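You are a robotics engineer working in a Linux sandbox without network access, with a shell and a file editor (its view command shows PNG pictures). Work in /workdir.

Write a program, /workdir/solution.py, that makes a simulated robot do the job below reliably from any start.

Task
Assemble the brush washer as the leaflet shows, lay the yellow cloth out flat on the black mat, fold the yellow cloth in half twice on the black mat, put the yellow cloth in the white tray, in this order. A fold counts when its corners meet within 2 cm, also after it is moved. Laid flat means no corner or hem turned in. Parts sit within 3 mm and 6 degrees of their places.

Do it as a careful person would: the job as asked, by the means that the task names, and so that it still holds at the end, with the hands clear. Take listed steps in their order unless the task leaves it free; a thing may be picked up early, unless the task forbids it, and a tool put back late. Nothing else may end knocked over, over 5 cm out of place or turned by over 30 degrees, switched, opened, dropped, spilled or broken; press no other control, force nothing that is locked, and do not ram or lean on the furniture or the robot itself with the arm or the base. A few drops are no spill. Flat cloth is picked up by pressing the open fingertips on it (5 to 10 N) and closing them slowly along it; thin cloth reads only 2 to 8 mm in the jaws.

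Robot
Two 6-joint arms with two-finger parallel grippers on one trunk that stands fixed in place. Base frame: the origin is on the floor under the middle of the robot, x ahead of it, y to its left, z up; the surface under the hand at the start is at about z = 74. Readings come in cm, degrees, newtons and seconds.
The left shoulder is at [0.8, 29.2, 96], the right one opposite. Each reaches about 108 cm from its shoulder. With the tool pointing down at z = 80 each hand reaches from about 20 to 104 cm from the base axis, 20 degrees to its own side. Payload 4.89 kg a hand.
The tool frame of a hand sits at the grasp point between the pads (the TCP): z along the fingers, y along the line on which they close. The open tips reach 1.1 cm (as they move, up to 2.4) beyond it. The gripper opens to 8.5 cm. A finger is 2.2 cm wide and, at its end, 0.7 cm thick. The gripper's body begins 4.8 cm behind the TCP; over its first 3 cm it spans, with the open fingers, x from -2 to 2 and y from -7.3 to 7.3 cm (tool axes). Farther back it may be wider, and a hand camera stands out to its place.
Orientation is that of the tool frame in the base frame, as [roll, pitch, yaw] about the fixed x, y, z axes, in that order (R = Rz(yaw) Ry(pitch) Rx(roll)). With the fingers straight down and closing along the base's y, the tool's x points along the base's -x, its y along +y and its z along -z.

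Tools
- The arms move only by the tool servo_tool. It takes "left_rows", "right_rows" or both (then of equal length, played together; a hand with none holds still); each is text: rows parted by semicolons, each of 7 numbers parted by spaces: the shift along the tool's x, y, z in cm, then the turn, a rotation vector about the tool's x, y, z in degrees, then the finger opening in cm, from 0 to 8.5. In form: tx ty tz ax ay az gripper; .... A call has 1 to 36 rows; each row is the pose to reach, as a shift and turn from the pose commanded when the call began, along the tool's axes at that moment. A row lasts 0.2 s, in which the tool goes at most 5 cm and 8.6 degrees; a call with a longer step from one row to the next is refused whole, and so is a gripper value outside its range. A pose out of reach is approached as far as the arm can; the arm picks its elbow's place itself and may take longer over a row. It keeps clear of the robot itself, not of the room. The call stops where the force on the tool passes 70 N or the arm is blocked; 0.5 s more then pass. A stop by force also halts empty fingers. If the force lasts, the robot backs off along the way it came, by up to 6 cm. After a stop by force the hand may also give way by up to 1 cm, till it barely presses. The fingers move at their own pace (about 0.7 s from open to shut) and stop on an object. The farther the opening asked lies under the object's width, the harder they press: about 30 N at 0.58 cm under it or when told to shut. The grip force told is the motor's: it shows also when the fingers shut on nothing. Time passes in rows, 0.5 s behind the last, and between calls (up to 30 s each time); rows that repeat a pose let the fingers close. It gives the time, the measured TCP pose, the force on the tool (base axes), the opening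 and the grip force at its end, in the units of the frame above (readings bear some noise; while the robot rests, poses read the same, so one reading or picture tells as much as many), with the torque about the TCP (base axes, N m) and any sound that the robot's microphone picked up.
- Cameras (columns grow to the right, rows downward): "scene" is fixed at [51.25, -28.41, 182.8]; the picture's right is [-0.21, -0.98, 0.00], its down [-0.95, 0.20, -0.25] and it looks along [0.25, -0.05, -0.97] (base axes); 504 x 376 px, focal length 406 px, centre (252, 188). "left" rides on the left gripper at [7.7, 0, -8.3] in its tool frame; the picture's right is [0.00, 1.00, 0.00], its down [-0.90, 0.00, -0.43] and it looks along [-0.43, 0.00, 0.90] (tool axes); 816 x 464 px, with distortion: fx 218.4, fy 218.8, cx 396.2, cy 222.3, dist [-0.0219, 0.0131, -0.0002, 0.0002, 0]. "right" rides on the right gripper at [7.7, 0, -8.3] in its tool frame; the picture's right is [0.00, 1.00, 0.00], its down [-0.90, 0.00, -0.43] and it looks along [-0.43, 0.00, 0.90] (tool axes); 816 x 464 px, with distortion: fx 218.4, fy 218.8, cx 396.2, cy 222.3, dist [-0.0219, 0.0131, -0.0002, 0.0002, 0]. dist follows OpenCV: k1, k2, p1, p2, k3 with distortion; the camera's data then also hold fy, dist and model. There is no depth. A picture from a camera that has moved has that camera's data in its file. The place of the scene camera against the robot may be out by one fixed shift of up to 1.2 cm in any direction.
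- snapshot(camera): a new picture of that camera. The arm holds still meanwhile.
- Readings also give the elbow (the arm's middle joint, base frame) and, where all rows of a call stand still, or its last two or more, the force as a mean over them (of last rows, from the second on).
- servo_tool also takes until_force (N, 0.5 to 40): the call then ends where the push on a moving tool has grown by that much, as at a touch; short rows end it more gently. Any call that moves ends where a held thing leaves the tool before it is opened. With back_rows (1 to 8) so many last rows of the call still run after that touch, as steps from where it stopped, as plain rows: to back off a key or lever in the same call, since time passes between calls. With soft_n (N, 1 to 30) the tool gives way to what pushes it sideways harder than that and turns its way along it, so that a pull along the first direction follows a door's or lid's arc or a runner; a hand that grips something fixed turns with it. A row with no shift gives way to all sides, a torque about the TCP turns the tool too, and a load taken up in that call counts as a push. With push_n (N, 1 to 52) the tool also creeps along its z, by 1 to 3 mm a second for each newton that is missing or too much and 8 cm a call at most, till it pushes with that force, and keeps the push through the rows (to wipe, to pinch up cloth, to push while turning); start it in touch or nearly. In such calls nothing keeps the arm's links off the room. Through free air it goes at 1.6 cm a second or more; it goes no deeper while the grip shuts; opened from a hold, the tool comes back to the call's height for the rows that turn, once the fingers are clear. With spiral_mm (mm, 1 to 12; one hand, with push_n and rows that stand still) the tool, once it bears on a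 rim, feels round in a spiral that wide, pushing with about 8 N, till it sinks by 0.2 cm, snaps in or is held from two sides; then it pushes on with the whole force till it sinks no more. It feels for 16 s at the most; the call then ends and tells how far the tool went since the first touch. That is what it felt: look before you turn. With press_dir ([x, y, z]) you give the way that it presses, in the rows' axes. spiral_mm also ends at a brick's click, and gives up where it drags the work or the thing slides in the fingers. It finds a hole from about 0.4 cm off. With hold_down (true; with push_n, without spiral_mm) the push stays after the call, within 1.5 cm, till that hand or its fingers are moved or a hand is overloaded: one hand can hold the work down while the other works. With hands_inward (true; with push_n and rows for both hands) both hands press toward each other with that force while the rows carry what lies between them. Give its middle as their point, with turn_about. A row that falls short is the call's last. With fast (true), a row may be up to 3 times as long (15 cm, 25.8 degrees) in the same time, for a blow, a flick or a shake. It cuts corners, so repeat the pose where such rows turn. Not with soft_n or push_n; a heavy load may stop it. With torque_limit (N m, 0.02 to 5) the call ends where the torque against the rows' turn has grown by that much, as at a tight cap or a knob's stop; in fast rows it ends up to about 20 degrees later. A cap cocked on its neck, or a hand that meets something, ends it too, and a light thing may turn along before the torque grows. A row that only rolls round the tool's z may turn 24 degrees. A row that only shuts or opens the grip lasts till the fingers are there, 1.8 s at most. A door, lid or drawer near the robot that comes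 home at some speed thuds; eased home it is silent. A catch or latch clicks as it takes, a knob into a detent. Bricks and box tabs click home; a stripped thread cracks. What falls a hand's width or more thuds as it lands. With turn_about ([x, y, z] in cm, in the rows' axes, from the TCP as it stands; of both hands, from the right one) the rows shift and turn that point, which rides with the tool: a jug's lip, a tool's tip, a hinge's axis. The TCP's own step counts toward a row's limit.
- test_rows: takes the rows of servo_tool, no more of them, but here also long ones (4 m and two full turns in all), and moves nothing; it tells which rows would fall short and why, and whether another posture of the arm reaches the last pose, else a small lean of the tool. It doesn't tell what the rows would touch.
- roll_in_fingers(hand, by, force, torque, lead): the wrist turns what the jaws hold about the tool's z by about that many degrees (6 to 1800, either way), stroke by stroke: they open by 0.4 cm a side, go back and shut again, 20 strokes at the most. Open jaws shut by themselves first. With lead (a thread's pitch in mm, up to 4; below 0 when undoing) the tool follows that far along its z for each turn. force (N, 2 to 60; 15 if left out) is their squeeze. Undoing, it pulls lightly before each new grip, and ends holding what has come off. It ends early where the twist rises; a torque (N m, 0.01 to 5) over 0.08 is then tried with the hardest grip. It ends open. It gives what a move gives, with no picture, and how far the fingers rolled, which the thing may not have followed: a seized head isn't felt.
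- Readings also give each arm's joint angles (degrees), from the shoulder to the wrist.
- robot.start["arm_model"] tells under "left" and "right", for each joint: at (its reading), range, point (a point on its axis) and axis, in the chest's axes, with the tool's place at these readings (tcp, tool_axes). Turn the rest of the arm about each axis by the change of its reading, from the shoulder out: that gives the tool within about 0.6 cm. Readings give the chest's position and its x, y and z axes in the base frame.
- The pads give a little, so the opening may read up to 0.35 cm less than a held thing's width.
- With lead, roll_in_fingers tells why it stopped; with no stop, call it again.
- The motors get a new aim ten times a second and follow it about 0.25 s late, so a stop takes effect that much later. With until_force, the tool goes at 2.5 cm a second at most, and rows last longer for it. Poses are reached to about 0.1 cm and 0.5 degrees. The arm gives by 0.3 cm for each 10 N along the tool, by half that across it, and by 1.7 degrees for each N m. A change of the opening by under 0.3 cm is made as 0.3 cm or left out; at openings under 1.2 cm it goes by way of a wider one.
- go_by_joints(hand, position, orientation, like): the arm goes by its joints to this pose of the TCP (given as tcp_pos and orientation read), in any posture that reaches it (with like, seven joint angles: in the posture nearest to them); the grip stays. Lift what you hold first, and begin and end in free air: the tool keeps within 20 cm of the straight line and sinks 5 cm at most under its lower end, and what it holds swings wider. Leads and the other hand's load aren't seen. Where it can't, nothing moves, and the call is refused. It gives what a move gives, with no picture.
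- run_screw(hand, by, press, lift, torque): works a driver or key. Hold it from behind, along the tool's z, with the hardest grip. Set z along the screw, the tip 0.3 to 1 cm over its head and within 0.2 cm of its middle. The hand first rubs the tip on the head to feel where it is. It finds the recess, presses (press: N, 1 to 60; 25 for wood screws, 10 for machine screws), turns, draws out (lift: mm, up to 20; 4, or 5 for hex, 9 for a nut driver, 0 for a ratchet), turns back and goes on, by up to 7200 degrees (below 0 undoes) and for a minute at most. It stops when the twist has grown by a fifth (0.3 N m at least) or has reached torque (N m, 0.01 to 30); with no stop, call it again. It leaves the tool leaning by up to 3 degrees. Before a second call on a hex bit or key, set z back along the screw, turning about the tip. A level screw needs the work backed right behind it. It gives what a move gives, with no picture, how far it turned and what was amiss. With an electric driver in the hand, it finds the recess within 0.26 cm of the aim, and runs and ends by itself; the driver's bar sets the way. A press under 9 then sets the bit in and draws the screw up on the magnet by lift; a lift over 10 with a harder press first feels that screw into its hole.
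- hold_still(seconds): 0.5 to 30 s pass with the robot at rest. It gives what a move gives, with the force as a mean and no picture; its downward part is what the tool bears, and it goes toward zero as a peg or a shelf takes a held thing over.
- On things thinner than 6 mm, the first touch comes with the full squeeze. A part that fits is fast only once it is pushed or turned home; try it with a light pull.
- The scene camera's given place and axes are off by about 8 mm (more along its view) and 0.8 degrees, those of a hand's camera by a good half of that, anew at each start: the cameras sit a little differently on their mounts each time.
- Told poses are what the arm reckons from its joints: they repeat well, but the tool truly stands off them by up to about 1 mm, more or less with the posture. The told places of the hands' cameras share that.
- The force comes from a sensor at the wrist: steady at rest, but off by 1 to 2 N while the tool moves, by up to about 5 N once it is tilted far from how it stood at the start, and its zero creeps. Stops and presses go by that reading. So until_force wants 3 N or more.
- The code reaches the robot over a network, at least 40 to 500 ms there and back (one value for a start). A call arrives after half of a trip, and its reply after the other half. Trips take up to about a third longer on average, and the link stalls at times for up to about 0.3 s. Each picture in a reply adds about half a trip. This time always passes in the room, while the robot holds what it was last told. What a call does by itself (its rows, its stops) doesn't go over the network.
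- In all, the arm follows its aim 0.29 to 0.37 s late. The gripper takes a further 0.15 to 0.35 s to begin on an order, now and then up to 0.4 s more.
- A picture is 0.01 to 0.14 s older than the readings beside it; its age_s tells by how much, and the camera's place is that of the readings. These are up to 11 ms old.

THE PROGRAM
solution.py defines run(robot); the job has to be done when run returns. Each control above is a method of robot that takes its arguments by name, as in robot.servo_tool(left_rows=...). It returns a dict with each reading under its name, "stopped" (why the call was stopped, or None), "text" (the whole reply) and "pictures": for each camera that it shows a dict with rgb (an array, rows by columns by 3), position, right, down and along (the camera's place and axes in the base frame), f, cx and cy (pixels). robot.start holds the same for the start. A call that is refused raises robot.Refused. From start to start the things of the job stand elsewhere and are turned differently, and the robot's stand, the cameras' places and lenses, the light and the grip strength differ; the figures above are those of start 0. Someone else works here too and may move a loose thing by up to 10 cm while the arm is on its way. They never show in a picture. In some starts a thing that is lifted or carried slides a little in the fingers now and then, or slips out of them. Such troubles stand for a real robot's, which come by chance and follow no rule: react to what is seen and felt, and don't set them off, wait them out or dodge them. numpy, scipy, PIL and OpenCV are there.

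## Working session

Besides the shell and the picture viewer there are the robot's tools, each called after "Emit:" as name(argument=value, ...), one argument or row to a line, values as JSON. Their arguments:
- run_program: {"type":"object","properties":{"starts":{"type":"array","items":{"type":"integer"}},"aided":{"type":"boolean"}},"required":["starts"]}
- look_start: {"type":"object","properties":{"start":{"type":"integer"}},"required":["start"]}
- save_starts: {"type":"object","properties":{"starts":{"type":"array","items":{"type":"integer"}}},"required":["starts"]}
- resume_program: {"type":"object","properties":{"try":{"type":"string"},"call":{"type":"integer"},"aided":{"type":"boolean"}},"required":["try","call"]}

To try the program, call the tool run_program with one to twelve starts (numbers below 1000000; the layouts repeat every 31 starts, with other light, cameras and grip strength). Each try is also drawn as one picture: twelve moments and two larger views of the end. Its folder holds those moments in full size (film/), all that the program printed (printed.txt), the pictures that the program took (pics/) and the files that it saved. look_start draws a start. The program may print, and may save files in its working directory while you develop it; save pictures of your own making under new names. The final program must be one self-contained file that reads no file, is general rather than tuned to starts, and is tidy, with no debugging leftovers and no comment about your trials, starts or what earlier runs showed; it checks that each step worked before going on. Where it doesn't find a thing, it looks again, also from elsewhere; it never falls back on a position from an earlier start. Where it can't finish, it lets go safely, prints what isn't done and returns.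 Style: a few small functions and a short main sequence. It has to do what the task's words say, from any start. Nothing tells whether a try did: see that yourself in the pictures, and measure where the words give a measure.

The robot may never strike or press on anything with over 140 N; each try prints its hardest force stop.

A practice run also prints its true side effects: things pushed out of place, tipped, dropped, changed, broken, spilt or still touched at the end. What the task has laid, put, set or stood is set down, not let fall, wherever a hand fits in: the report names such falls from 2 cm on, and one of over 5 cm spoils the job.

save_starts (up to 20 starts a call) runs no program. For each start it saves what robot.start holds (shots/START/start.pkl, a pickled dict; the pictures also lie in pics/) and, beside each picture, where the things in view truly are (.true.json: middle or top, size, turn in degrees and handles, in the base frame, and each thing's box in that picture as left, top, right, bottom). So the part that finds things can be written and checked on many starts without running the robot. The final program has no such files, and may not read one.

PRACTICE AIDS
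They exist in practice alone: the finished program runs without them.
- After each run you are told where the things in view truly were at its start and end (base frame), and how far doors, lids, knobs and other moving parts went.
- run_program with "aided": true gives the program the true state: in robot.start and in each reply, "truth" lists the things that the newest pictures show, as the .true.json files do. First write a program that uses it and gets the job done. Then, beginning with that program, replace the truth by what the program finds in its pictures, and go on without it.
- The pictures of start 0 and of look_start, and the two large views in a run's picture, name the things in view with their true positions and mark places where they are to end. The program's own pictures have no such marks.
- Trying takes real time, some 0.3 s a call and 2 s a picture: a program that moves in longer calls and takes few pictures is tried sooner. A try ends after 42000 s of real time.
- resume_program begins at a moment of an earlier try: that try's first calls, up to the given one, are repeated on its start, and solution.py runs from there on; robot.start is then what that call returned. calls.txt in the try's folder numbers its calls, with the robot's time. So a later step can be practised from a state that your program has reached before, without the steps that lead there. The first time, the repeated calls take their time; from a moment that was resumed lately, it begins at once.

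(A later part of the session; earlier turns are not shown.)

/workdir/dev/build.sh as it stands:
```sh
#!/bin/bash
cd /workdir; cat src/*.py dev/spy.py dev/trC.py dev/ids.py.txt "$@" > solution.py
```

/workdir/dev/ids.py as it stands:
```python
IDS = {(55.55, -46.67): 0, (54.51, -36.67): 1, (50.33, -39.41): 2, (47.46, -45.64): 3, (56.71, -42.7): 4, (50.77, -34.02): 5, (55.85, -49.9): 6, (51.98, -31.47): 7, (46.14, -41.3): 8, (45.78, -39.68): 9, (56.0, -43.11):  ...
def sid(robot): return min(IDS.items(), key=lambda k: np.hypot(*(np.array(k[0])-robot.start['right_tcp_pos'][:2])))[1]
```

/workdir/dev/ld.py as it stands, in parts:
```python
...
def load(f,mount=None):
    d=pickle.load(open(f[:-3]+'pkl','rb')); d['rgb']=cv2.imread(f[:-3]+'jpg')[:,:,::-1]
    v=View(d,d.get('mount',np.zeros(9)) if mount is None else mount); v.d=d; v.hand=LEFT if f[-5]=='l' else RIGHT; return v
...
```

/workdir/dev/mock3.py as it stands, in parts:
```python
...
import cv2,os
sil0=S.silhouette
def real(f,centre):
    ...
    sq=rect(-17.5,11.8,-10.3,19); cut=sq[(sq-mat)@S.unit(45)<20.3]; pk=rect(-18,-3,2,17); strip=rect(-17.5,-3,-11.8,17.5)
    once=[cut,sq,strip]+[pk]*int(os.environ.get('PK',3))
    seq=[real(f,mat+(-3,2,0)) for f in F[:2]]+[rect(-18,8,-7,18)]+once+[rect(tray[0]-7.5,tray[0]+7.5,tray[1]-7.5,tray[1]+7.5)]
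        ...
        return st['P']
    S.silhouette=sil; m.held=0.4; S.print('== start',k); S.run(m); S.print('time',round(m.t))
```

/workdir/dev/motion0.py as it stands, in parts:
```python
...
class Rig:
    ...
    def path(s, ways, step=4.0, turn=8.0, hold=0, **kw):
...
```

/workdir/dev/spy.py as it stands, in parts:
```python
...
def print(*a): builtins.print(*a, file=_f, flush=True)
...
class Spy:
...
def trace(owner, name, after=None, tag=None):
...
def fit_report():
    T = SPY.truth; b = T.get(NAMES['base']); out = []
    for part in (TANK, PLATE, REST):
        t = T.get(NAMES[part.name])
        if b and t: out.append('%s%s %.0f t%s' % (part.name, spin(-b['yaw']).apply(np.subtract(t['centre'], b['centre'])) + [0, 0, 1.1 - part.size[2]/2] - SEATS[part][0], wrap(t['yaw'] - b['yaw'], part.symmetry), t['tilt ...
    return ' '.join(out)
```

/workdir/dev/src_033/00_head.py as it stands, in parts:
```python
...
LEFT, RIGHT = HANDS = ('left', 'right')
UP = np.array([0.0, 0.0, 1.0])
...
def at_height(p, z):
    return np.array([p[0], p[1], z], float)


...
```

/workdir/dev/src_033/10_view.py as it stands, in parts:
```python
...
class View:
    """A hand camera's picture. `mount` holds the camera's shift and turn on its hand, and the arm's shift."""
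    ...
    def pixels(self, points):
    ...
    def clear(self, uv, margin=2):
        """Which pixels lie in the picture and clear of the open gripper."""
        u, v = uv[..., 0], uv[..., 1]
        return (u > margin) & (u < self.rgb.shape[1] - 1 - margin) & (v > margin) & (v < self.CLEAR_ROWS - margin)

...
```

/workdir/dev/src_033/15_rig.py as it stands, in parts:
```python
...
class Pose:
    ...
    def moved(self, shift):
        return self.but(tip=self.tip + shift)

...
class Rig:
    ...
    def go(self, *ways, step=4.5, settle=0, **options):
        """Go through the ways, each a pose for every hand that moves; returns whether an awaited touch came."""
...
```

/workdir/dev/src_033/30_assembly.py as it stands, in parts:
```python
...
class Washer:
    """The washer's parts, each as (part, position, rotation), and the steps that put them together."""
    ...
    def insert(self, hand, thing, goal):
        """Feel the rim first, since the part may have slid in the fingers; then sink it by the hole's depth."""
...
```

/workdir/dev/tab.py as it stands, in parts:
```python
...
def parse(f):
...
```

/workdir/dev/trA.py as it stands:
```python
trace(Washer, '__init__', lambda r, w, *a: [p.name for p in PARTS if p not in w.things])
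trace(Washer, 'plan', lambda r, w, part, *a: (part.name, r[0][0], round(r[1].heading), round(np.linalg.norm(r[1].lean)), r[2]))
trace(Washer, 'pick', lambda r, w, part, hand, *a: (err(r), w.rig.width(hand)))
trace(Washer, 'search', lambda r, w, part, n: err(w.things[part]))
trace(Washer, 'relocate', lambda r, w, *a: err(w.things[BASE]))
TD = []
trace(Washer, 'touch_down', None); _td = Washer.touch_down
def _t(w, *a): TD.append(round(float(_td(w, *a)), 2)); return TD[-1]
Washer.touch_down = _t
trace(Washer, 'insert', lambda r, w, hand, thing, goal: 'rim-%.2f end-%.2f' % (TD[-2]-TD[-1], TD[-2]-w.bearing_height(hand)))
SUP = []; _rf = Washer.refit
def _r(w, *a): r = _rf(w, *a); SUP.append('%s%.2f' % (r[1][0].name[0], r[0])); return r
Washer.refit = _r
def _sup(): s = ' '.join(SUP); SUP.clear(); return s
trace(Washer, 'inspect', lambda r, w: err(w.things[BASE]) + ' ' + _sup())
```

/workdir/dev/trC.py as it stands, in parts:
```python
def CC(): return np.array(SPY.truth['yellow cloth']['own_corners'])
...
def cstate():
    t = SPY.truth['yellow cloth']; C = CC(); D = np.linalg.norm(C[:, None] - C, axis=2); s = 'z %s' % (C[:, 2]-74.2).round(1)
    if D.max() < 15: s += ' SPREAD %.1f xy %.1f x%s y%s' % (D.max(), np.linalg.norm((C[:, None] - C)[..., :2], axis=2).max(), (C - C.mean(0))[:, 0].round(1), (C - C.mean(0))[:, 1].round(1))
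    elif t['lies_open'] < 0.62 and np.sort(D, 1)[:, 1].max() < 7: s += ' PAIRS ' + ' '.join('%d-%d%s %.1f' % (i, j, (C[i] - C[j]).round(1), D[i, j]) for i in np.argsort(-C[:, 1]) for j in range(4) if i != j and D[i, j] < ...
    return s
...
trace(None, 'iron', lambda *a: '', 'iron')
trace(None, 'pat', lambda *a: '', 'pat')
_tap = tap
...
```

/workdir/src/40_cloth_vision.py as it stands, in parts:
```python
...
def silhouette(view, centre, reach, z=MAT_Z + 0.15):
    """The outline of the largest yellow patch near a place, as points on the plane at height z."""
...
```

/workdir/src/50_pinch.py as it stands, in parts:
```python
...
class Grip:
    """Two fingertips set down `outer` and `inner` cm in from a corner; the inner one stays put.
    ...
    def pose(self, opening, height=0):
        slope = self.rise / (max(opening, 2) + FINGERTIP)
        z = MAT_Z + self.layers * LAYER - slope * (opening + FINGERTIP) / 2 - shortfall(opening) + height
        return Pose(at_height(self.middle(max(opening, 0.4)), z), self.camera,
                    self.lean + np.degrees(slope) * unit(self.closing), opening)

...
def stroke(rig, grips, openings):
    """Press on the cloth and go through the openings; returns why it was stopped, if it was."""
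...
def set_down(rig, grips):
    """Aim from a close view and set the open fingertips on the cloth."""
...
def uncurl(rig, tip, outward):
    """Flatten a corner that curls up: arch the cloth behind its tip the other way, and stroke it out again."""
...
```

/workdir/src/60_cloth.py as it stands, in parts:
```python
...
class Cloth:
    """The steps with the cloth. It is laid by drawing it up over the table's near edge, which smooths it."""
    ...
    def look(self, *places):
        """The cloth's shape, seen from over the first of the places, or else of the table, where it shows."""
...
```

```bash
cd /workdir && sed -i "s/trace(None, 'pat', lambda \*a: '', 'pat')/trace(None, 'uncurl', lambda *a: cstate(), 'uncurl')/" dev/trC.py && cat > dev/expK.py <<'E'
_next = Cloth.next_step
def next_step(c):
    if not hasattr(c, 't0'): c.t0 = SPY.t
    if SPY.t > c.t0 + 640: print('CAPPED'); return True
    r = _next(c)
    if r:
        print('DONE'); place = CC().mean(0) + (-10, -2, 0); shape = c.look(place)
        grip = Grip(RIGHT, shape.tips[3], shape.outward[3] + 180, 180, 0.6, 3.8, 4); set_down(c.rig, {RIGHT: grip})
        for closed in ((0.4, 0.75, 1.1, 1.1, 1.1), (0.75, 0.4, 0, 0, 0)): stroke(c.rig, {RIGHT: grip}, grip.opening - np.array(closed))
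        c.rig.go({RIGHT: c.rig.pose(RIGHT).moved(4 * UP)}, step=1); c.look(place)
    return r
Cloth.next_step = next_step
PUSH = 0; _stow = Cloth.stow
def stow(c, shape):
    global PUSH; PUSH = VAR % 2
    try: _stow(c, shape)
    finally: PUSH = 0
Cloth.stow = stow
_lg2 = let_go
def let_go(rig, outward, widest, **k):
    if PUSH and not k: print('   laid', cstate(), 'PUSH'); k = dict(push_n=5)
    return _lg2(rig, outward, widest, **k)
_ff = Cloth.first_fold
def first_fold(c, shape):
    if VAR >= 2 and not hasattr(c, 'second'):
        c.second = 1; uncurl(c.rig, shape.tips[2], shape.outward[2]); return
    _ff(c, shape)
Cloth.first_fold = first_fold
trace(None, 'unroll', lambda *a: '', 'unroll')
trace(Washer, 'stand_up', lambda r, w, part: '')
_assemble = Washer.assemble
def assemble(w):
    try: _assemble(w)
    except Failed as e: print('ASSEMBLY FAILED', e)
    except Exception: print('CRASH', traceback.format_exc()[-600:])
    try: print('t%.0f FIT' % SPY.t, fit_report(), 'VAR', VAR)
    except Exception: pass
Washer.assemble = assemble
_fe = fit_edges
def fit_edges(part, views, p, r, span, others=()):
    out = _fe(part, views, p, r, span, others)
    if span == 0.15 and SPY.tag == 'inspect': SUP.append('seat-%s%.2f' % (part.name[0], out[1]))
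    return out
_run = run
def run(robot):
    global SPY, VAR; SPY = Spy(robot)
    VAR = {2: 0, 3: 1, 4: 2, 6: 3, 10: 0, 13: 1, 14: 2, 20: 3, 24: 0, 5: 1, 7: 2, 22: 3}.get(sid(robot), 0)
    try: _run(SPY)
    except Exception: print('CRASH', traceback.format_exc()[-600:])
E
dev/build.sh dev/trA.py dev/expK.py; sed -i 's/once=\[cut,sq,strip\]/once=[cut,sq,sq,sq,strip]/' dev/mock3.py; cat dev/mock2.py | head -70; PK=2 python3 dev/mock3.py 4 6 14 22 2>&1 | tail; grep '==\|!!\|Trying\|CRASH\|DONE\|uncurl\|error' /tmp/mock/log.txt | cut -c1-200
```

```text
# kinematic stand-in with the parts' truth as vision: catches typos, reach and roll limits
import sys,os,pickle,json,glob,numpy as np
from scipy.spatial.transform import Rotation as Rot
sys.path.insert(0,'/workdir'); os.makedirs('/tmp/mock',exist_ok=True); os.chdir('/tmp/mock')
import solution as S
class Refused(Exception): pass
class M:
    Refused=Refused
    def __init__(s,k):
        st=s.start=pickle.load(open('/workdir/shots/%s/start.pkl'%k,'rb')); s.T={}
        for f in glob.glob('/workdir/shots/%s/pics/*.true.json'%k):
            for t in json.load(open(f))['things']: s.T.setdefault(t['name'],t)
        s.T['white tray']['centre']=s.T['white tray'].get('top') or s.T['white tray']['centre']
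        s.p={h:np.array(st[h+'_tcp_pos']) for h in('left','right')}; s.R={h:Rot.from_euler('xyz',st[h+'_orientation'],degrees=True) for h in s.p}; s.w={h:8.5 for h in s.p}; s.t=0; s.roll={}; s.held=0.3
    def rep(s):
        r=dict(time_s=s.t,stopped=None,text='',truth=list(s.T.values()))
        for h in s.p: r.update({h+'_tcp_pos':s.p[h].tolist(),h+'_orientation':s.R[h].as_euler('xyz',degrees=True).tolist(),h+'_grip_width':max(s.w[h],s.held),h+'_ft_force':[0,0,0],h+'_moment':[0,0,0]})
        return r
    def servo_tool(s,**kw):
        for h in s.p:
            if h+'_rows' not in kw: continue
            A=np.array([[float(x) for x in r.split()] for r in kw[h+'_rows'].split(';')]); assert len(A)<=36
            p0,R0=s.p[h],s.R[h]; bad=set()
            for a in A:
                p=p0+R0.apply(a[:3]); R=R0*Rot.from_rotvec(a[3:6],degrees=True); k=3 if kw.get('fast') else 1
                assert np.linalg.norm(p-s.p[h])<=5.001*k and (s.R[h].inv()*R).magnitude()<=np.radians(8.6*k) and 0<=a[6]<=8.5,(h,a)
                e,ro,_=S.arm_at(h,S.Pose.of(p,R,0))
                if e>81.3: bad.add('stretch%.1f@%s'%(e,p.round()))
                if abs(ro)>173 or abs(ro-s.roll.get(h,ro))>90: bad.add('roll')
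                s.p[h],s.R[h],s.w[h],s.roll[h]=p,R,a[6],ro
            if bad: S.print('!!',h,bad,s.p[h].round(1),'t',round(s.t))
        s.t+=0.2*len(A)+0.8; return s.rep()
    def snapshot(s,camera): return dict(pictures={camera:s.start['pictures'][camera]})
def setup(k):
    m=M(k); S.Spy.snapshot=lambda s,camera: m.snapshot(camera)
    S.find_mat=lambda v: np.array([*m.T['black mat']['top'][:2],0]); S.calibrate=lambda v,mo,mat: mat
    def fp(part,views,low,high,others=()):
        t=m.T[S.NAMES[part.name]]; return 0.9,S.at_height(t['centre'],74),S.spin(t['yaw'])
    S.find_part=fp; S.Washer.sight.__defaults__=(fp,); S.find_posture=fp; S.fit_edges=lambda part,views,p,r,*a,**k:(0.9,0.6,p,r); return m
if __name__=='__main__':
    pick=S.Washer.pick
    for k in sys.argv[1:]:
        m=setup(k)
        def pk(w,part,hand,grasp,width): m.held=width; return pick(w,part,hand,grasp,width)
        S.Washer.pick=pk; S.Washer.insert=lambda *a:0; S.print('== start',k); S.run(m); S.print('time',round(m.t))
== start 4
#41 t122 uncurl z [0.1 0.1 0.1 0.2]
== start 6
#39 t108 uncurl z [0.1 0.1 0.1 0.3]
== start 14
#49 t140 uncurl z [0.1 0.1 0.1 0.2]
== start 22
#27 t79 uncurl z [0.1 0.1 0.1 0.3]
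```

```bash
cd /workdir && head -40 /tmp/mock/log.txt | cut -c1-170
```

```text
== start 4
#11 t42 __init__ []
#13 t48 look open 0.31 share 0.45 z [0.1 0.1 0.1 0.2]
#19 t61 pinch_once l w0.40  (0.17:-0.0) | r w0.40 c2[-3.3 -4.5 -1.3] (0.17:-0.0)
#25 t84 spread 
#27 t92 look open 0.31 share 1.00 sides [29.3 29.3 29.3 29.3] miss [0.  0.  0.  1.5] true [12.4  6.1  9.1 22.3] z [0.2 0.1 0.1 0.1] [3 2 1 0]
#32 t103 iron 
#34 t108 look open 0.31 share 1.00 sides [29.3 29.3 29.3 29.3] miss [ 0.  0.  0. -0.] true [12.4  6.1  9.1 22.3] z [0.2 0.1 0.1 0.1] [3 2 1 0]
#41 t122 uncurl z [0.1 0.1 0.1 0.2]
#43 t127 look open 0.31 share 0.49 z [0.1 0.1 0.1 0.2]
#49 t141 pinch_once l w0.40  (0.00:-0.0) | r w0.40 c2[ 3.1 -2.1 -1.8] (0.00:-0.0)
#55 t165 spread peel
#57 t171 look open 0.31 share 0.26 z [0.1 0.1 0.1 0.2]
#64 t188 pinch_once r w0.40  (0.17:-0.0)
#71 t204 pinch_once l w0.40  (0.17:-0.0)
#78 t230 spread 
#80 t237 look open 0.31 share 0.26 z [0.1 0.1 0.1 0.2]
#86 t249 pinch_once r w0.40  (0.00:-0.0)
#94 t271 put_down 
#96 t279 look open 0.31 share 0.26 z [0.1 0.1 0.1 0.2]
#102 t291 pinch_once r w0.40  (0.17:-0.0)
#106 t301 fetch 
#108 t308 look open 0.31 share 0.26 z [0.1 0.1 0.1 0.2]
#114 t320 pinch_once r w0.40  (0.17:-0.0)
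#118 t330 fetch 
#120 t337 look open 0.31 share 0.26 z [0.1 0.1 0.1 0.2]
#126 t349 pinch_once r w0.40  (0.17:-0.0)
#130 t359 fetch 
#132 t366 look open 0.31 share 0.26 z [0.1 0.1 0.1 0.2]
#138 t378 pinch_once r w0.40  (0.17:-0.0)
#142 t388 fetch 
#144 t394 look open 0.31 share 0.26 z [0.1 0.1 0.1 0.2]
#150 t406 pinch_once r w0.40  (0.17:-0.0)
#154 t417 fetch 
#156 t423 look open 0.31 share 0.26 z [0.1 0.1 0.1 0.2]
#162 t435 pinch_once r w0.40  (0.17:-0.0)
#166 t445 fetch 
#168 t452 look open 0.31 share 0.26 z [0.1 0.1 0.1 0.2]
#174 t464 pinch_once r w0.40  (0.17:-0.0)
#178 t474 fetch 
```

```bash
cd /workdir && python3 - <<'E'
s=open('dev/mock3.py').read()
s=s.replace("once=[cut,sq,sq,sq,strip]","once=[cut]+[sq]*int(os.environ.get('SQ',2))+[strip]").replace("S.silhouette=sil;","S.silhouette=sil; CL=S.View.clear; S.View.clear=lambda v,uv,m=2: np.ones(1,bool) if m==6 else CL(v,uv,m);")
open('dev/mock3.py','w').write(s)
E
for a in "2 2 24 3" "3 4 6 14 22"; do set -- $a; q=$1; shift; SQ=$q PK=2 python3 dev/mock3.py $@ 2>&1 | tail; grep '==\|!!\|Trying\|CRASH\|DONE\|uncurl\|error\|CAPP\|time' /tmp/mock/log.txt | cut -c1-200; done
```

```text
    S.silhouette=sil; CL=S.View.clear; S.View.clear=lambda v,uv,m=2: np.ones(1,bool) if m==6 else CL(v,uv,m); m.held=0.4; S.print('== start',k); S.run(m); S.print('time',round(m.t))
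                                                                                                  ~~^^^^^^^^
  File "/workdir/dev/mock3.py", line 19, in <lambda>
    S.silhouette=sil; CL=S.View.clear; S.View.clear=lambda v,uv,m=2: np.ones(1,bool) if m==6 else CL(v,uv,m); m.held=0.4; S.print('== start',k); S.run(m); S.print('time',round(m.t))
                                                                                                  ~~^^^^^^^^
  File "/workdir/dev/mock3.py", line 19, in <lambda>
    S.silhouette=sil; CL=S.View.clear; S.View.clear=lambda v,uv,m=2: np.ones(1,bool) if m==6 else CL(v,uv,m); m.held=0.4; S.print('== start',k); S.run(m); S.print('time',round(m.t))
                                                                                                  ~~^^^^^^^^
  [Previous line repeated 993 more times]
RecursionError: maximum recursion depth exceeded
== start 2
#78 t216 uncurl z [0.1 0.1 0.1 0.2]
trace error find_tray yaw'], thing[0].symmetry), t['tilt'])
DONE
time 385
== start 24
#70 t200 uncurl z [0.4 0.1 0.1 0.2]
trace error find_tray yaw'], thing[0].symmetry), t['tilt'])
DONE
time 368
    S.silhouette=sil; CL=S.View.clear; S.View.clear=lambda v,uv,m=2: np.ones(1,bool) if m==6 else CL(v,uv,m); m.held=0.4; S.print('== start',k); S.run(m); S.print('time',round(m.t))
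                                                                                                  ~~^^^^^^^^
  File "/workdir/dev/mock3.py", line 19, in <lambda>
    S.silhouette=sil; CL=S.View.clear; S.View.clear=lambda v,uv,m=2: np.ones(1,bool) if m==6 else CL(v,uv,m); m.held=0.4; S.print('== start',k); S.run(m); S.print('time',round(m.t))
                                                                                                  ~~^^^^^^^^
  File "/workdir/dev/mock3.py", line 19, in <lambda>
    S.silhouette=sil; CL=S.View.clear; S.View.clear=lambda v,uv,m=2: np.ones(1,bool) if m==6 else CL(v,uv,m); m.held=0.4; S.print('== start',k); S.run(m); S.print('time',round(m.t))
                                                                                                  ~~^^^^^^^^
  [Previous line repeated 993 more times]
RecursionError: maximum recursion depth exceeded
== start 4
#70 t199 uncurl z [0.1 0.1 0.1 0.2]
#78 t216 uncurl z [0.1 0.1 0.1 0.2]
trace error find_tray yaw'], thing[0].symmetry), t['tilt'])
DONE
time 384
== start 6
#78 t226 uncurl z [0.1 0.1 0.1 0.3]
#86 t243 uncurl z [0.1 0.1 0.1 0.3]
trace error find_tray yaw'], thing[0].symmetry), t['tilt'])
DONE
time 413
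```

```bash
cd /workdir && sed -i 's/ CL=S.View.clear;//; s/^sil0=S.silhouette/sil0=S.silhouette; CL=S.View.clear/' dev/mock3.py && for a in "2 3 13 10" "3 14 22 20"; do set -- $a; q=$1; shift; SQ=$q PK=2 python3 dev/mock3.py $@ 2>&1 | tail -3; grep '==\|!!\|Trying\|CRASH\|DONE\|CAPP\|time' /tmp/mock/log.txt | cut -c1-200 | tr '\n' ' '; done; cat dev/ld.py; cat > /tmp/t.py <<'E'
import sys,glob,pickle,cv2,numpy as np,os
sys.path.insert(0,'/workdir'); os.chdir('/tmp'); import solution as S
for d in sorted(glob.glob('/workdir/runs/032_start*/')):
    out=[]
    for f in sorted(glob.glob(d+'*_look_r.pkl')):
        p=pickle.load(open(f,'rb')); p['rgb']=cv2.imread(f[:-3]+'jpg')[:,:,::-1]; v=S.View(p,p['mount']); place=S.at_height(p['tip'],74.2)-(7,0,0)
        try: P=S.silhouette(v,place,28)
        except S.Failed: out.append('none'); continue
        uv=v.pixels(P); out.append('%s%d-%d'%('*' if not v.clear(uv,6).all() else '',uv[:,1].min(),uv[:,1].max()))
    print(d[-3:],' '.join(out))
E
python3 /tmp/t.py
```

```text
== start 3 DONE time 386 == start 13 DONE time 368 == start 10 DONE time 383 == start 14 DONE time 403 == start 22 DONE time 323 == start 20 DONE time 384 import sys,pickle,glob,time,os,numpy as np
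exec(''.join(open(f).read() for f in sorted(glob.glob('/workdir/src/[0-8]*.py'))))
np.set_printoptions(precision=2,suppress=True,linewidth=200)
N={'base':'brush washer base','tank':'rinsing tank','plate':'scrubbing plate','rest':'notched brush rest','tray':'white tray'}
def load(f,mount=None):
    d=pickle.load(open(f[:-3]+'pkl','rb')); d['rgb']=cv2.imread(f[:-3]+'jpg')[:,:,::-1]
    v=View(d,d.get('mount',np.zeros(9)) if mount is None else mount); v.d=d; v.hand=LEFT if f[-5]=='l' else RIGHT; return v
def true(v,part):
    t=v.d['truth'][N[part.name]]; return part,np.array(t['centre'])-[0,0,part.size[2]/2],spin(t['yaw'])
39/ 108-250 29-195 32-228 46-244 *65-256 *4-223 *66-256 *5-224 26-144 34-157 35-155 40-161 39-161 38-161 39-161 38-160 38-159 38-161 39-160 41-162 40-160 40-161 40-162 39-160 37-159 40-162 39-161 39-161 40-162 40-162 40-162 40-163 39-161
42/ 75-217 40-242 44-243 26-146 29-153 31-155 31-156 29-155 29-155 30-156 31-156 32-158 30-155 28-154 30-155 32-156 30-155 30-157 32-157 31-156 29-156 30-156 31-156 31-155 31-157 30-155 31-157 30-157
43/ 108-248 25-195 40-227 40-241 43-243 44-244 27-146 36-160 60-178 33-237 11-224 13-224 13-227 27-146 27-157 29-159 30-160 30-160 30-159 30-160
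46/ 76-229 37-221 43-243 42-245 44-246 19-231 43-246 19-231 27-147 29-157 17-160 24-166 25-165 *11-256 *4-255 35-241 54-251 20-231 52-249 17-230 25-145 30-156 30-157 31-157 28-154 32-157 32-157 33-158
47/ *106-253 17-195 50-228 46-242 47-242 50-244 51-245 24-229 27-145 34-153 37-161 36-160 37-161 35-158 38-161 37-160 37-159 37-161 40-162 37-160 36-159 37-160 36-158 36-159 38-161 36-159 35-158 36-159 36-159 38-160 38-160 35-159
48/ 113-251 22-192 40-229 41-244 43-246 43-247 27-148 31-154 33-157 33-158 31-156 35-160 34-158 34-159 32-157 32-157 33-157 31-157 32-158 31-157 33-158 32-156 32-156 32-158 32-158 35-158 32-158 32-158 34-158 32-157
49/ 57-192 20-178 42-242 52-242 37-240 *5-221 25-146 27-155 29-156 30-157 30-156 27-154 30-156 31-158 27-154 27-155 28-155 30-156 29-156 29-157 30-156
54/ 60-218 35-204 41-240 41-242 *3-211 *63-254 *4-195 *29-252 *3-216 26-239 27-239 22-143 20-150 21-152 22-152 23-153 23-153 20-151 22-153 22-152 24-154 22-153 22-153 23-154 20-151 23-153 24-154 22-153 23-154 23-155
57/ 73-212 7-207 32-245 10-232 37-246 8-231 37-247 12-232 22-143 34-159 35-238 38-242 38-244 22-144 29-157 29-157 31-156 33-156 33-157 33-157 34-157
58/ 57-208 39-239 15-224 17-224 23-228 24-224 35-239 34-238 23-143 26-152 24-149 30-156 29-156 29-156 30-157 30-156 29-156 31-157 29-156 27-155 28-155 32-158 28-155 30-156
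59/ 74-219 22-205 33-238 36-240 36-240 39-241 22-143 28-156 28-156 35-151 43-158 41-157 41-157 41-158 40-156 41-157 42-157 41-155 40-156 42-157 42-157 42-158 43-158 42-157 39-155 40-155
60/ 104-249 31-199 47-230 45-242 47-243 45-241 29-145 33-152 36-156 35-157 36-157 37-156 37-156 37-157 34-155 36-156 35-156 36-156 37-156 35-156 34-155 34-154 37-157 36-156 37-157
```

```bash
cd /workdir && dev/build.sh dev/trA.py dev/expK.py && python3 -c "import ast;ast.parse(open('solution.py').read())" && tail -8 solution.py
```

```text
    if span == 0.15 and SPY.tag == 'inspect': SUP.append('seat-%s%.2f' % (part.name[0], out[1]))
    return out
_run = run
def run(robot):
    global SPY, VAR; SPY = Spy(robot)
    VAR = {2: 0, 3: 1, 4: 2, 6: 3, 10: 0, 13: 1, 14: 2, 20: 3, 24: 0, 5: 1, 7: 2, 22: 3}.get(sid(robot), 0)
    try: _run(SPY)
    except Exception: print('CRASH', traceback.format_exc()[-600:])
```

Emit:
run_program(
  starts=[33,34,35,37,41,44,45,51,55,36,38,53],
  aided=true,
)

```text
start 33: the program ran to its end; ended at 619 s after 274 calls; force stops 0; side effects: none; picture: runs/034_start33/film.png
truly, at the start (base frame, cm): brush washer base middle [77.4, -1.0, 75.1], turned 80.0 degrees; rinsing tank middle [97.3, 5.1, 76.2], turned -111.0 degrees; scrubbing plate middle [90.2, -3.6, 76.9], turned -139.0 degrees; notched brush rest middle [63.1, 2.0, 76.0], turned 159.0 degrees; yellow cloth middle [76.8, -36.0, 76.1], its own corners [[78.8, -34.5, 74.3], [85.7, -38.9, 74.3], [68.5, -42.4, 74.3], [68.2, -25.2, 74.4]], 28% lying open; black mat top [78.8, -32.7, 74.2], turned -90.0 degrees; white tray top [81.1, -69.1, 74.4], turned -96.0 degrees
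truly, at the end (base frame, cm): brush washer base middle [73.7, 4.2, 75.1], turned 90.0 degrees; rinsing tank middle [73.7, 2.2, 77.2], turned -90.0 degrees; scrubbing plate middle [73.7, 2.2, 78.3], turned -90.0 degrees; notched brush rest middle [73.7, 7.5, 77.2], turned 90.0 degrees; yellow cloth middle [80.6, -68.7, 74.9], its own corners [[87.4, -61.5, 74.8], [86.7, -61.7, 75.3], [86.8, -61.4, 75.2], [87.1, -61.2, 74.8]], 25% lying open; black mat top [78.8, -32.7, 74.2], turned -90.0 degrees; white tray top [81.1, -69.1, 74.4], turned -96.0 degrees; white tray middle [81.1, -69.1, 75.0], turned -96.0 degrees
truly, parts that move: top black chest of drawers black drawer slides from 0 (shut) to 343 (open) mm: 0 at the start, 0 to 0 on the way, 0 at the end

start 34: the program ran to its end; ended at 611 s after 288 calls; force stops 0; side effects: none; picture: runs/034_start34/film.png
truly, at the start (base frame, cm): brush washer base middle [79.3, -4.2, 75.1], turned 172.0 degrees; rinsing tank middle [77.7, 6.8, 76.2], turned 46.0 degrees; scrubbing plate middle [96.3, -2.1, 76.9], turned -111.0 degrees; notched brush rest middle [63.7, -6.1, 76.0], turned 18.0 degrees; yellow cloth middle [75.8, -39.8, 75.8], its own corners [[77.2, -36.4, 74.3], [82.3, -41.8, 74.3], [69.0, -48.9, 74.3], [64.2, -30.6, 74.3]], 29% lying open; black mat top [78.8, -32.7, 74.2], turned -90.0 degrees; white tray top [77.0, -70.5, 74.4], turned -90.0 degrees; white tray middle [77.0, -70.5, 75.0], turned -90.0 degrees
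truly, at the end (base frame, cm): brush washer base middle [64.9, 4.1, 75.1], turned 180.0 degrees; rinsing tank middle [66.9, 4.1, 77.2], turned 90.0 degrees; scrubbing plate middle [67.0, 4.1, 78.3], turned 180.0 degrees; notched brush rest middle [61.6, 4.1, 77.2], turned 0.0 degrees; yellow cloth middle [77.3, -71.6, 74.9], its own corners [[84.2, -64.5, 74.5], [83.8, -64.6, 75.4], [83.8, -64.3, 75.1], [83.9, -64.3, 74.6]], 24% lying open; black mat top [78.8, -32.7, 74.2], turned -90.0 degrees; white tray top [77.0, -70.5, 74.4], turned -90.0 degrees; white tray middle [77.0, -70.5, 75.0], turned -90.0 degrees
truly, parts that move: top black chest of drawers black drawer slides from 0 (shut) to 343 (open) mm: 0 at the start, 0 to 0 on the way, 0 at the end

start 35: the program ran to its end; ended at 735 s after 298 calls; force stops 0; side effects: none; picture: runs/034_start35/film.png
truly, at the start (base frame, cm): brush washer base middle [95.9, -5.4, 75.1], turned 36.0 degrees; rinsing tank middle [74.0, -1.4, 76.2], turned 67.0 degrees; scrubbing plate middle [89.9, 7.4, 76.9], turned -108.0 degrees; notched brush rest middle [61.6, 4.5, 76.0], turned 134.0 degrees; yellow cloth middle [77.4, -35.5, 75.9], its own corners [[77.7, -32.4, 74.3], [82.9, -37.8, 74.3], [68.5, -41.6, 74.3], [68.2, -24.4, 74.4]], 31% lying open; black mat top [78.8, -32.7, 74.2], turned -90.0 degrees; white tray top [81.1, -68.4, 74.4], turned -83.0 degrees; white tray middle [81.1, -68.4, 75.0], turned -83.0 degrees
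truly, at the end (base frame, cm): brush washer base middle [76.9, 8.5, 75.1], turned 0.0 degrees; rinsing tank middle [74.9, 8.4, 77.2], turned 90.0 degrees; scrubbing plate middle [75.0, 8.5, 78.3], turned -180.0 degrees; notched brush rest middle [80.2, 8.4, 77.2], turned -180.0 degrees; yellow cloth middle [80.7, -69.0, 74.7], its own corners [[86.5, -60.8, 74.6], [86.1, -61.5, 75.4], [86.1, -60.6, 75.2], [85.9, -60.8, 74.6]], 26% lying open; black mat top [78.8, -32.7, 74.2], turned -90.0 degrees; white tray top [81.1, -68.4, 74.4], turned -83.0 degrees; white tray middle [81.1, -68.4, 75.0], turned -83.0 degrees
truly, parts that move: top black chest of drawers black drawer slides from 0 (shut) to 343 (open) mm: 0 at the start, 0 to 0 on the way, 0 at the end

start 37: the program ran to its end; ended at 829 s after 380 calls; force stops 0; side effects: none; picture: runs/034_start37/film.png
truly, at the start (base frame, cm): brush washer base middle [78.7, 4.7, 75.1], turned 57.0 degrees; rinsing tank middle [72.9, -10.4, 76.3], turned -130.0 degrees; scrubbing plate middle [65.7, 0.1, 76.9], turned -42.0 degrees; notched brush rest middle [94.6, -1.1, 76.0], turned 25.0 degrees; yellow cloth middle [75.8, -28.9, 76.0], its own corners [[78.2, -25.5, 74.3], [81.0, -32.3, 74.3], [66.4, -36.9, 74.3], [67.7, -15.9, 74.5]], 36% lying open; black mat top [78.8, -32.7, 74.2], turned -90.0 degrees; white tray top [78.5, -69.9, 74.4], turned -84.0 degrees
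truly, at the end (base frame, cm): brush washer base middle [78.7, 5.0, 75.1], turned 57.0 degrees; rinsing tank middle [77.6, 3.4, 77.2], turned -123.0 degrees; scrubbing plate middle [77.6, 3.5, 78.3], turned -123.0 degrees; notched brush rest middle [80.5, 7.8, 77.2], turned 57.0 degrees; yellow cloth middle [78.5, -70.9, 74.8], its own corners [[84.5, -63.1, 74.9], [83.8, -63.2, 75.1], [84.1, -63.9, 75.3], [84.9, -63.6, 74.5]], 26% lying open; black mat top [78.8, -32.7, 74.2], turned -90.0 degrees; white tray top [78.5, -69.9, 74.4], turned -84.0 degrees; white tray middle [78.5, -69.9, 75.0], turned -84.0 degrees

start 41: the program ran to its end; ended at 514 s after 238 calls; force stops 0; side effects: none; picture: runs/034_start41/film.png
truly, at the start (base frame, cm): brush washer base middle [65.8, -6.0, 75.1], turned 90.0 degrees; rinsing tank middle [83.0, -2.3, 76.2], turned -106.0 degrees; scrubbing plate middle [95.2, 4.9, 76.9], turned -68.0 degrees; notched brush rest middle [75.8, 8.2, 76.0], turned 83.0 degrees; yellow cloth middle [77.4, -27.8, 76.1], its own corners [[77.7, -25.7, 74.3], [85.7, -29.8, 74.3], [71.3, -37.2, 74.3], [67.0, -18.4, 74.3]], 31% lying open; black mat top [78.8, -32.7, 74.2], turned -90.0 degrees; white tray top [82.2, -67.7, 74.4], turned -87.0 degrees
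truly, at the end (base frame, cm): brush washer base middle [64.7, 4.4, 75.1], turned 90.0 degrees; rinsing tank middle [64.7, 2.4, 77.2], turned -90.0 degrees; scrubbing plate middle [64.8, 2.4, 78.3], turned -90.0 degrees; notched brush rest middle [64.7, 7.7, 77.2], turned 89.0 degrees; yellow cloth middle [81.6, -67.6, 74.7], its own corners [[87.3, -59.6, 74.5], [87.3, -59.8, 75.4], [87.2, -59.6, 74.7], [87.0, -59.5, 74.6]], 26% lying open; black mat top [78.8, -32.7, 74.2], turned -90.0 degrees; white tray middle [82.2, -67.7, 75.0], turned -87.0 degrees
truly, parts that move: top black chest of drawers black drawer slides from 0 (shut) to 343 (open) mm: 0 at the start, 0 to 0 on the way, 0 at the end

start 44: the program ran to its end; ended at 735 s after 317 calls; force stops 0; side effects: none; picture: runs/034_start44/film.png
truly, at the start (base frame, cm): brush washer base middle [71.6, 2.9, 75.1], turned 167.0 degrees; rinsing tank middle [95.8, 2.1, 76.2], turned -77.0 degrees; scrubbing plate middle [79.7, -6.2, 76.9], turned -69.0 degrees; notched brush rest middle [83.2, 1.7, 76.0], turned -48.0 degrees; yellow cloth middle [77.7, -30.5, 75.8], its own corners [[77.1, -28.9, 74.3], [84.1, -30.0, 74.3], [72.6, -41.5, 74.3], [65.3, -22.8, 74.3]], 33% lying open; black mat top [78.8, -32.7, 74.2], turned -90.0 degrees; white tray top [73.1, -67.8, 74.4], turned -82.0 degrees; white tray middle [73.1, -67.8, 75.0], turned -82.0 degrees
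truly, at the end (base frame, cm): brush washer base middle [70.9, 4.0, 75.1], turned 178.0 degrees; rinsing tank middle [72.8, 3.9, 77.2], turned -92.0 degrees; scrubbing plate middle [72.8, 3.9, 78.3], turned -2.0 degrees; notched brush rest middle [67.6, 4.1, 77.2], turned -3.0 degrees; yellow cloth middle [73.7, -68.5, 74.8], its own corners [[79.8, -60.7, 74.5], [78.9, -60.9, 75.4], [78.7, -60.3, 75.0], [79.4, -60.3, 74.5]], 26% lying open; black mat top [78.8, -32.7, 74.2], turned -90.0 degrees; white tray top [73.1, -67.8, 74.4], turned -82.0 degrees; white tray middle [73.1, -67.8, 75.0], turned -82.0 degrees

start 45: the program ran to its end; ended at 753 s after 327 calls; force stops 0; side effects: none; picture: runs/034_start45/film.png
truly, at the start (base frame, cm): brush washer base middle [65.7, -6.8, 75.1], turned 150.0 degrees; rinsing tank middle [89.3, -8.2, 76.2], turned -153.0 degrees; scrubbing plate middle [80.8, -13.7, 76.9], turned 180.0 degrees; notched brush rest middle [91.4, 0.2, 76.0], turned 134.0 degrees; yellow cloth middle [81.9, -36.6, 75.6], its own corners [[83.5, -34.8, 74.3], [87.0, -41.1, 74.3], [71.2, -40.3, 74.3], [75.9, -23.7, 74.4]], 29% lying open; black mat top [78.8, -37.7, 74.2], turned -90.0 degrees; white tray top [72.1, -73.2, 74.4], turned -90.0 degrees; white tray middle [72.1, -73.2, 75.0], turned -90.0 degrees
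truly, at the end (base frame, cm): brush washer base middle [70.9, -0.7, 75.1], turned 135.0 degrees; rinsing tank middle [72.3, -2.1, 77.2], turned -135.0 degrees; scrubbing plate middle [72.3, -2.1, 78.3], turned 134.0 degrees; notched brush rest middle [68.6, 1.6, 77.2], turned 135.0 degrees; yellow cloth middle [72.7, -73.1, 74.8], its own corners [[80.1, -67.5, 74.8], [79.9, -66.6, 74.7], [79.7, -66.5, 74.6], [80.2, -67.3, 74.5]], 26% lying open; black mat top [78.8, -37.7, 74.2], turned -90.0 degrees; white tray top [72.1, -73.2, 74.4], turned -90.0 degrees; white tray middle [72.1, -73.2, 75.0], turned -90.0 degrees
truly, parts that move: top black chest of drawers black drawer slides from 0 (shut) to 343 (open) mm: 0 at the start, 0 to 0 on the way, 0 at the end

start 51: the program ran to its end; ended at 606 s after 251 calls; force stops 0; side effects: none; picture: runs/034_start51/film.png
truly, at the start (base frame, cm): brush washer base middle [66.7, -9.2, 75.2], turned -75.0 degrees; rinsing tank middle [65.3, 4.6, 76.2], turned -132.0 degrees; scrubbing plate middle [94.7, -1.1, 76.9], turned 76.0 degrees; notched brush rest middle [85.7, 4.9, 76.0], turned 149.0 degrees; yellow cloth middle [82.8, -37.5, 76.3], its own corners [[82.5, -33.9, 74.3], [89.5, -36.7, 74.3], [77.6, -48.2, 74.3], [70.1, -30.7, 74.5]], 31% lying open; black mat top [78.8, -32.7, 74.2], turned -90.0 degrees; white tray top [80.7, -66.8, 74.4], turned -92.0 degrees
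truly, at the end (base frame, cm): brush washer base middle [76.8, 8.4, 75.1], turned -90.0 degrees; rinsing tank middle [76.8, 10.3, 77.2], turned -90.0 degrees; scrubbing plate middle [76.8, 10.3, 78.3], turned 90.0 degrees; notched brush rest middle [76.8, 5.0, 77.2], turned 90.0 degrees; yellow cloth middle [80.2, -66.3, 74.8], its own corners [[86.4, -58.8, 74.5], [85.5, -58.9, 75.4], [85.5, -58.2, 75.0], [86.0, -58.6, 74.5]], 26% lying open; black mat top [78.8, -32.7, 74.2], turned -90.0 degrees; white tray top [80.7, -66.8, 74.4], turned -92.0 degrees; white tray middle [80.7, -66.8, 75.0], turned -92.0 degrees
truly, parts that move: top black chest of drawers black drawer slides from 0 (shut) to 343 (open) mm: 0 at the start, 0 to 0 on the way, 0 at the end

start 55: the program ran to its end; ended at 631 s after 254 calls; force stops 0; side effects: none; picture: runs/034_start55/film.png
truly, at the start (base frame, cm): brush washer base middle [62.8, -8.1, 75.1], turned -179.0 degrees; rinsing tank middle [79.1, -2.5, 76.2], turned -82.0 degrees; scrubbing plate middle [69.9, 11.1, 76.9], turned 108.0 degrees; notched brush rest middle [69.4, 0.4, 76.0], turned 97.0 degrees; yellow cloth middle [79.3, -35.6, 76.0], its own corners [[78.9, -32.8, 74.6], [84.4, -36.6, 74.3], [73.1, -44.7, 74.3], [66.3, -28.5, 74.4]], 33% lying open; black mat top [78.8, -32.7, 74.2], turned -90.0 degrees; white tray top [81.8, -70.2, 74.4], turned -83.0 degrees
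truly, at the end (base frame, cm): brush washer base middle [83.2, 8.1, 75.1], turned 179.0 degrees; rinsing tank middle [85.2, 8.1, 77.2], turned -91.0 degrees; scrubbing plate middle [85.3, 8.1, 78.3], turned 179.0 degrees; notched brush rest middle [79.9, 8.2, 77.2], turned 180.0 degrees; yellow cloth middle [81.9, -71.1, 74.8], its own corners [[88.1, -63.7, 74.5], [87.8, -63.5, 75.3], [87.5, -63.3, 75.2], [87.3, -63.3, 74.5]], 26% lying open; black mat top [78.8, -32.7, 74.2], turned -90.0 degrees; white tray top [81.8, -70.2, 74.4], turned -83.0 degrees; white tray middle [81.8, -70.2, 75.0], turned -83.0 degrees
truly, parts that move: top black chest of drawers black drawer slides from 0 (shut) to 343 (open) mm: 0 at the start, 0 to 0 on the way, 0 at the end

start 36: the program ran to its end; ended at 537 s after 248 calls; force stops 0; side effects: none; picture: runs/034_start36/film.png
truly, at the start (base frame, cm): brush washer base middle [75.8, 0.3, 75.1], turned -98.0 degrees; rinsing tank middle [90.1, -5.8, 76.2], turned 172.0 degrees; scrubbing plate middle [86.3, 2.5, 76.9], turned 32.0 degrees; notched brush rest middle [67.0, -9.0, 76.0], turned 32.0 degrees; yellow cloth middle [79.9, -30.8, 76.1], its own corners [[78.8, -29.0, 74.4], [85.9, -30.5, 74.3], [75.7, -41.0, 74.3], [66.5, -25.4, 74.3]], 32% lying open; black mat top [78.8, -32.7, 74.2], turned -90.0 degrees; white tray top [70.3, -69.5, 74.4], turned -90.0 degrees
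truly, at the end (base frame, cm): brush washer base middle [70.9, 4.3, 75.1], turned -90.0 degrees; rinsing tank middle [70.9, 6.3, 77.2], turned 180.0 degrees; scrubbing plate middle [71.0, 6.2, 78.3], turned 90.0 degrees; notched brush rest middle [70.9, 1.0, 77.2], turned 90.0 degrees; yellow cloth middle [70.5, -70.4, 74.8], its own corners [[77.5, -64.0, 74.5], [77.7, -64.1, 75.1], [77.3, -63.7, 74.7], [77.2, -63.9, 74.6]], 26% lying open; black mat top [78.8, -32.7, 74.2], turned -90.0 degrees; white tray top [70.3, -69.5, 74.4], turned -90.0 degrees; white tray middle [70.3, -69.5, 75.0], turned -90.0 degrees

start 38: the program ran to its end; ended at 592 s after 261 calls; force stops 0; side effects: none; picture: runs/034_start38/film.png
truly, at the start (base frame, cm): brush washer base middle [70.2, 6.0, 75.1], turned -58.0 degrees; rinsing tank middle [71.9, -8.5, 76.3], turned 53.0 degrees; scrubbing plate middle [83.2, 10.5, 76.9], turned -110.0 degrees; notched brush rest middle [93.4, 10.0, 76.0], turned 156.0 degrees; yellow cloth middle [77.8, -33.6, 75.7], its own corners [[80.1, -30.9, 74.3], [82.9, -37.5, 74.3], [67.6, -39.9, 74.3], [69.0, -22.3, 74.5]], 30% lying open; black mat top [78.8, -32.7, 74.2], turned -90.0 degrees; white tray top [84.0, -69.4, 74.4], turned -96.0 degrees
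truly, at the end (base frame, cm): brush washer base middle [70.3, 6.0, 75.1], turned -57.0 degrees; rinsing tank middle [69.2, 7.7, 77.2], turned 33.0 degrees; scrubbing plate middle [69.1, 7.8, 78.3], turned -57.0 degrees; notched brush rest middle [72.1, 3.2, 77.2], turned 123.0 degrees; yellow cloth middle [83.7, -69.0, 74.8], its own corners [[90.3, -61.8, 74.5], [89.5, -61.7, 75.0], [89.7, -61.3, 74.7], [89.7, -61.4, 74.5]], 26% lying open; black mat top [78.8, -32.7, 74.2], turned -90.0 degrees; white tray top [84.0, -69.4, 74.4], turned -96.0 degrees; white tray middle [84.0, -69.4, 75.0], turned -96.0 degrees
truly, parts that move: top black chest of drawers black drawer slides from 0 (shut) to 343 (open) mm: 0 at the start, 0 to 0 on the way, 0 at the end; second black chest of drawers black drawer slides from 0 (shut) to 343 (open) mm: 0 at the start, 0 to 0 on the way, 0 at the end

start 53: the program ran to its end; ended at 574 s after 286 calls; force stops 0; side effects: none; picture: runs/034_start53/film.png
truly, at the start (base frame, cm): brush washer base middle [82.8, -0.9, 75.1], turned -155.0 degrees; rinsing tank middle [85.5, -12.8, 76.2], turned -91.0 degrees; scrubbing plate middle [69.6, 0.7, 76.9], turned 19.0 degrees; notched brush rest middle [93.9, -12.6, 76.0], turned 176.0 degrees; yellow cloth middle [80.5, -39.3, 75.9], its own corners [[82.9, -36.7, 74.3], [86.6, -42.9, 74.3], [70.8, -41.3, 74.3], [73.8, -26.7, 74.5]], 29% lying open; black mat top [78.8, -37.7, 74.2], turned -90.0 degrees; white tray top [83.6, -74.7, 74.4], turned -86.0 degrees
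truly, at the end (base frame, cm): brush washer base middle [82.8, -0.9, 75.1], turned -155.0 degrees; rinsing tank middle [84.6, -0.1, 77.2], turned -65.0 degrees; scrubbing plate middle [84.5, -0.2, 78.3], turned 25.0 degrees; notched brush rest middle [79.8, -2.2, 77.2], turned -155.0 degrees; yellow cloth middle [83.9, -75.8, 74.8], its own corners [[90.8, -68.4, 74.9], [91.1, -69.3, 74.5], [90.3, -69.7, 76.2], [90.3, -68.6, 75.5]], 26% lying open; black mat top [78.8, -37.7, 74.2], turned -90.0 degrees; white tray top [83.6, -74.7, 74.4], turned -86.0 degrees; white tray middle [83.6, -74.7, 75.0], turned -86.0 degrees
```

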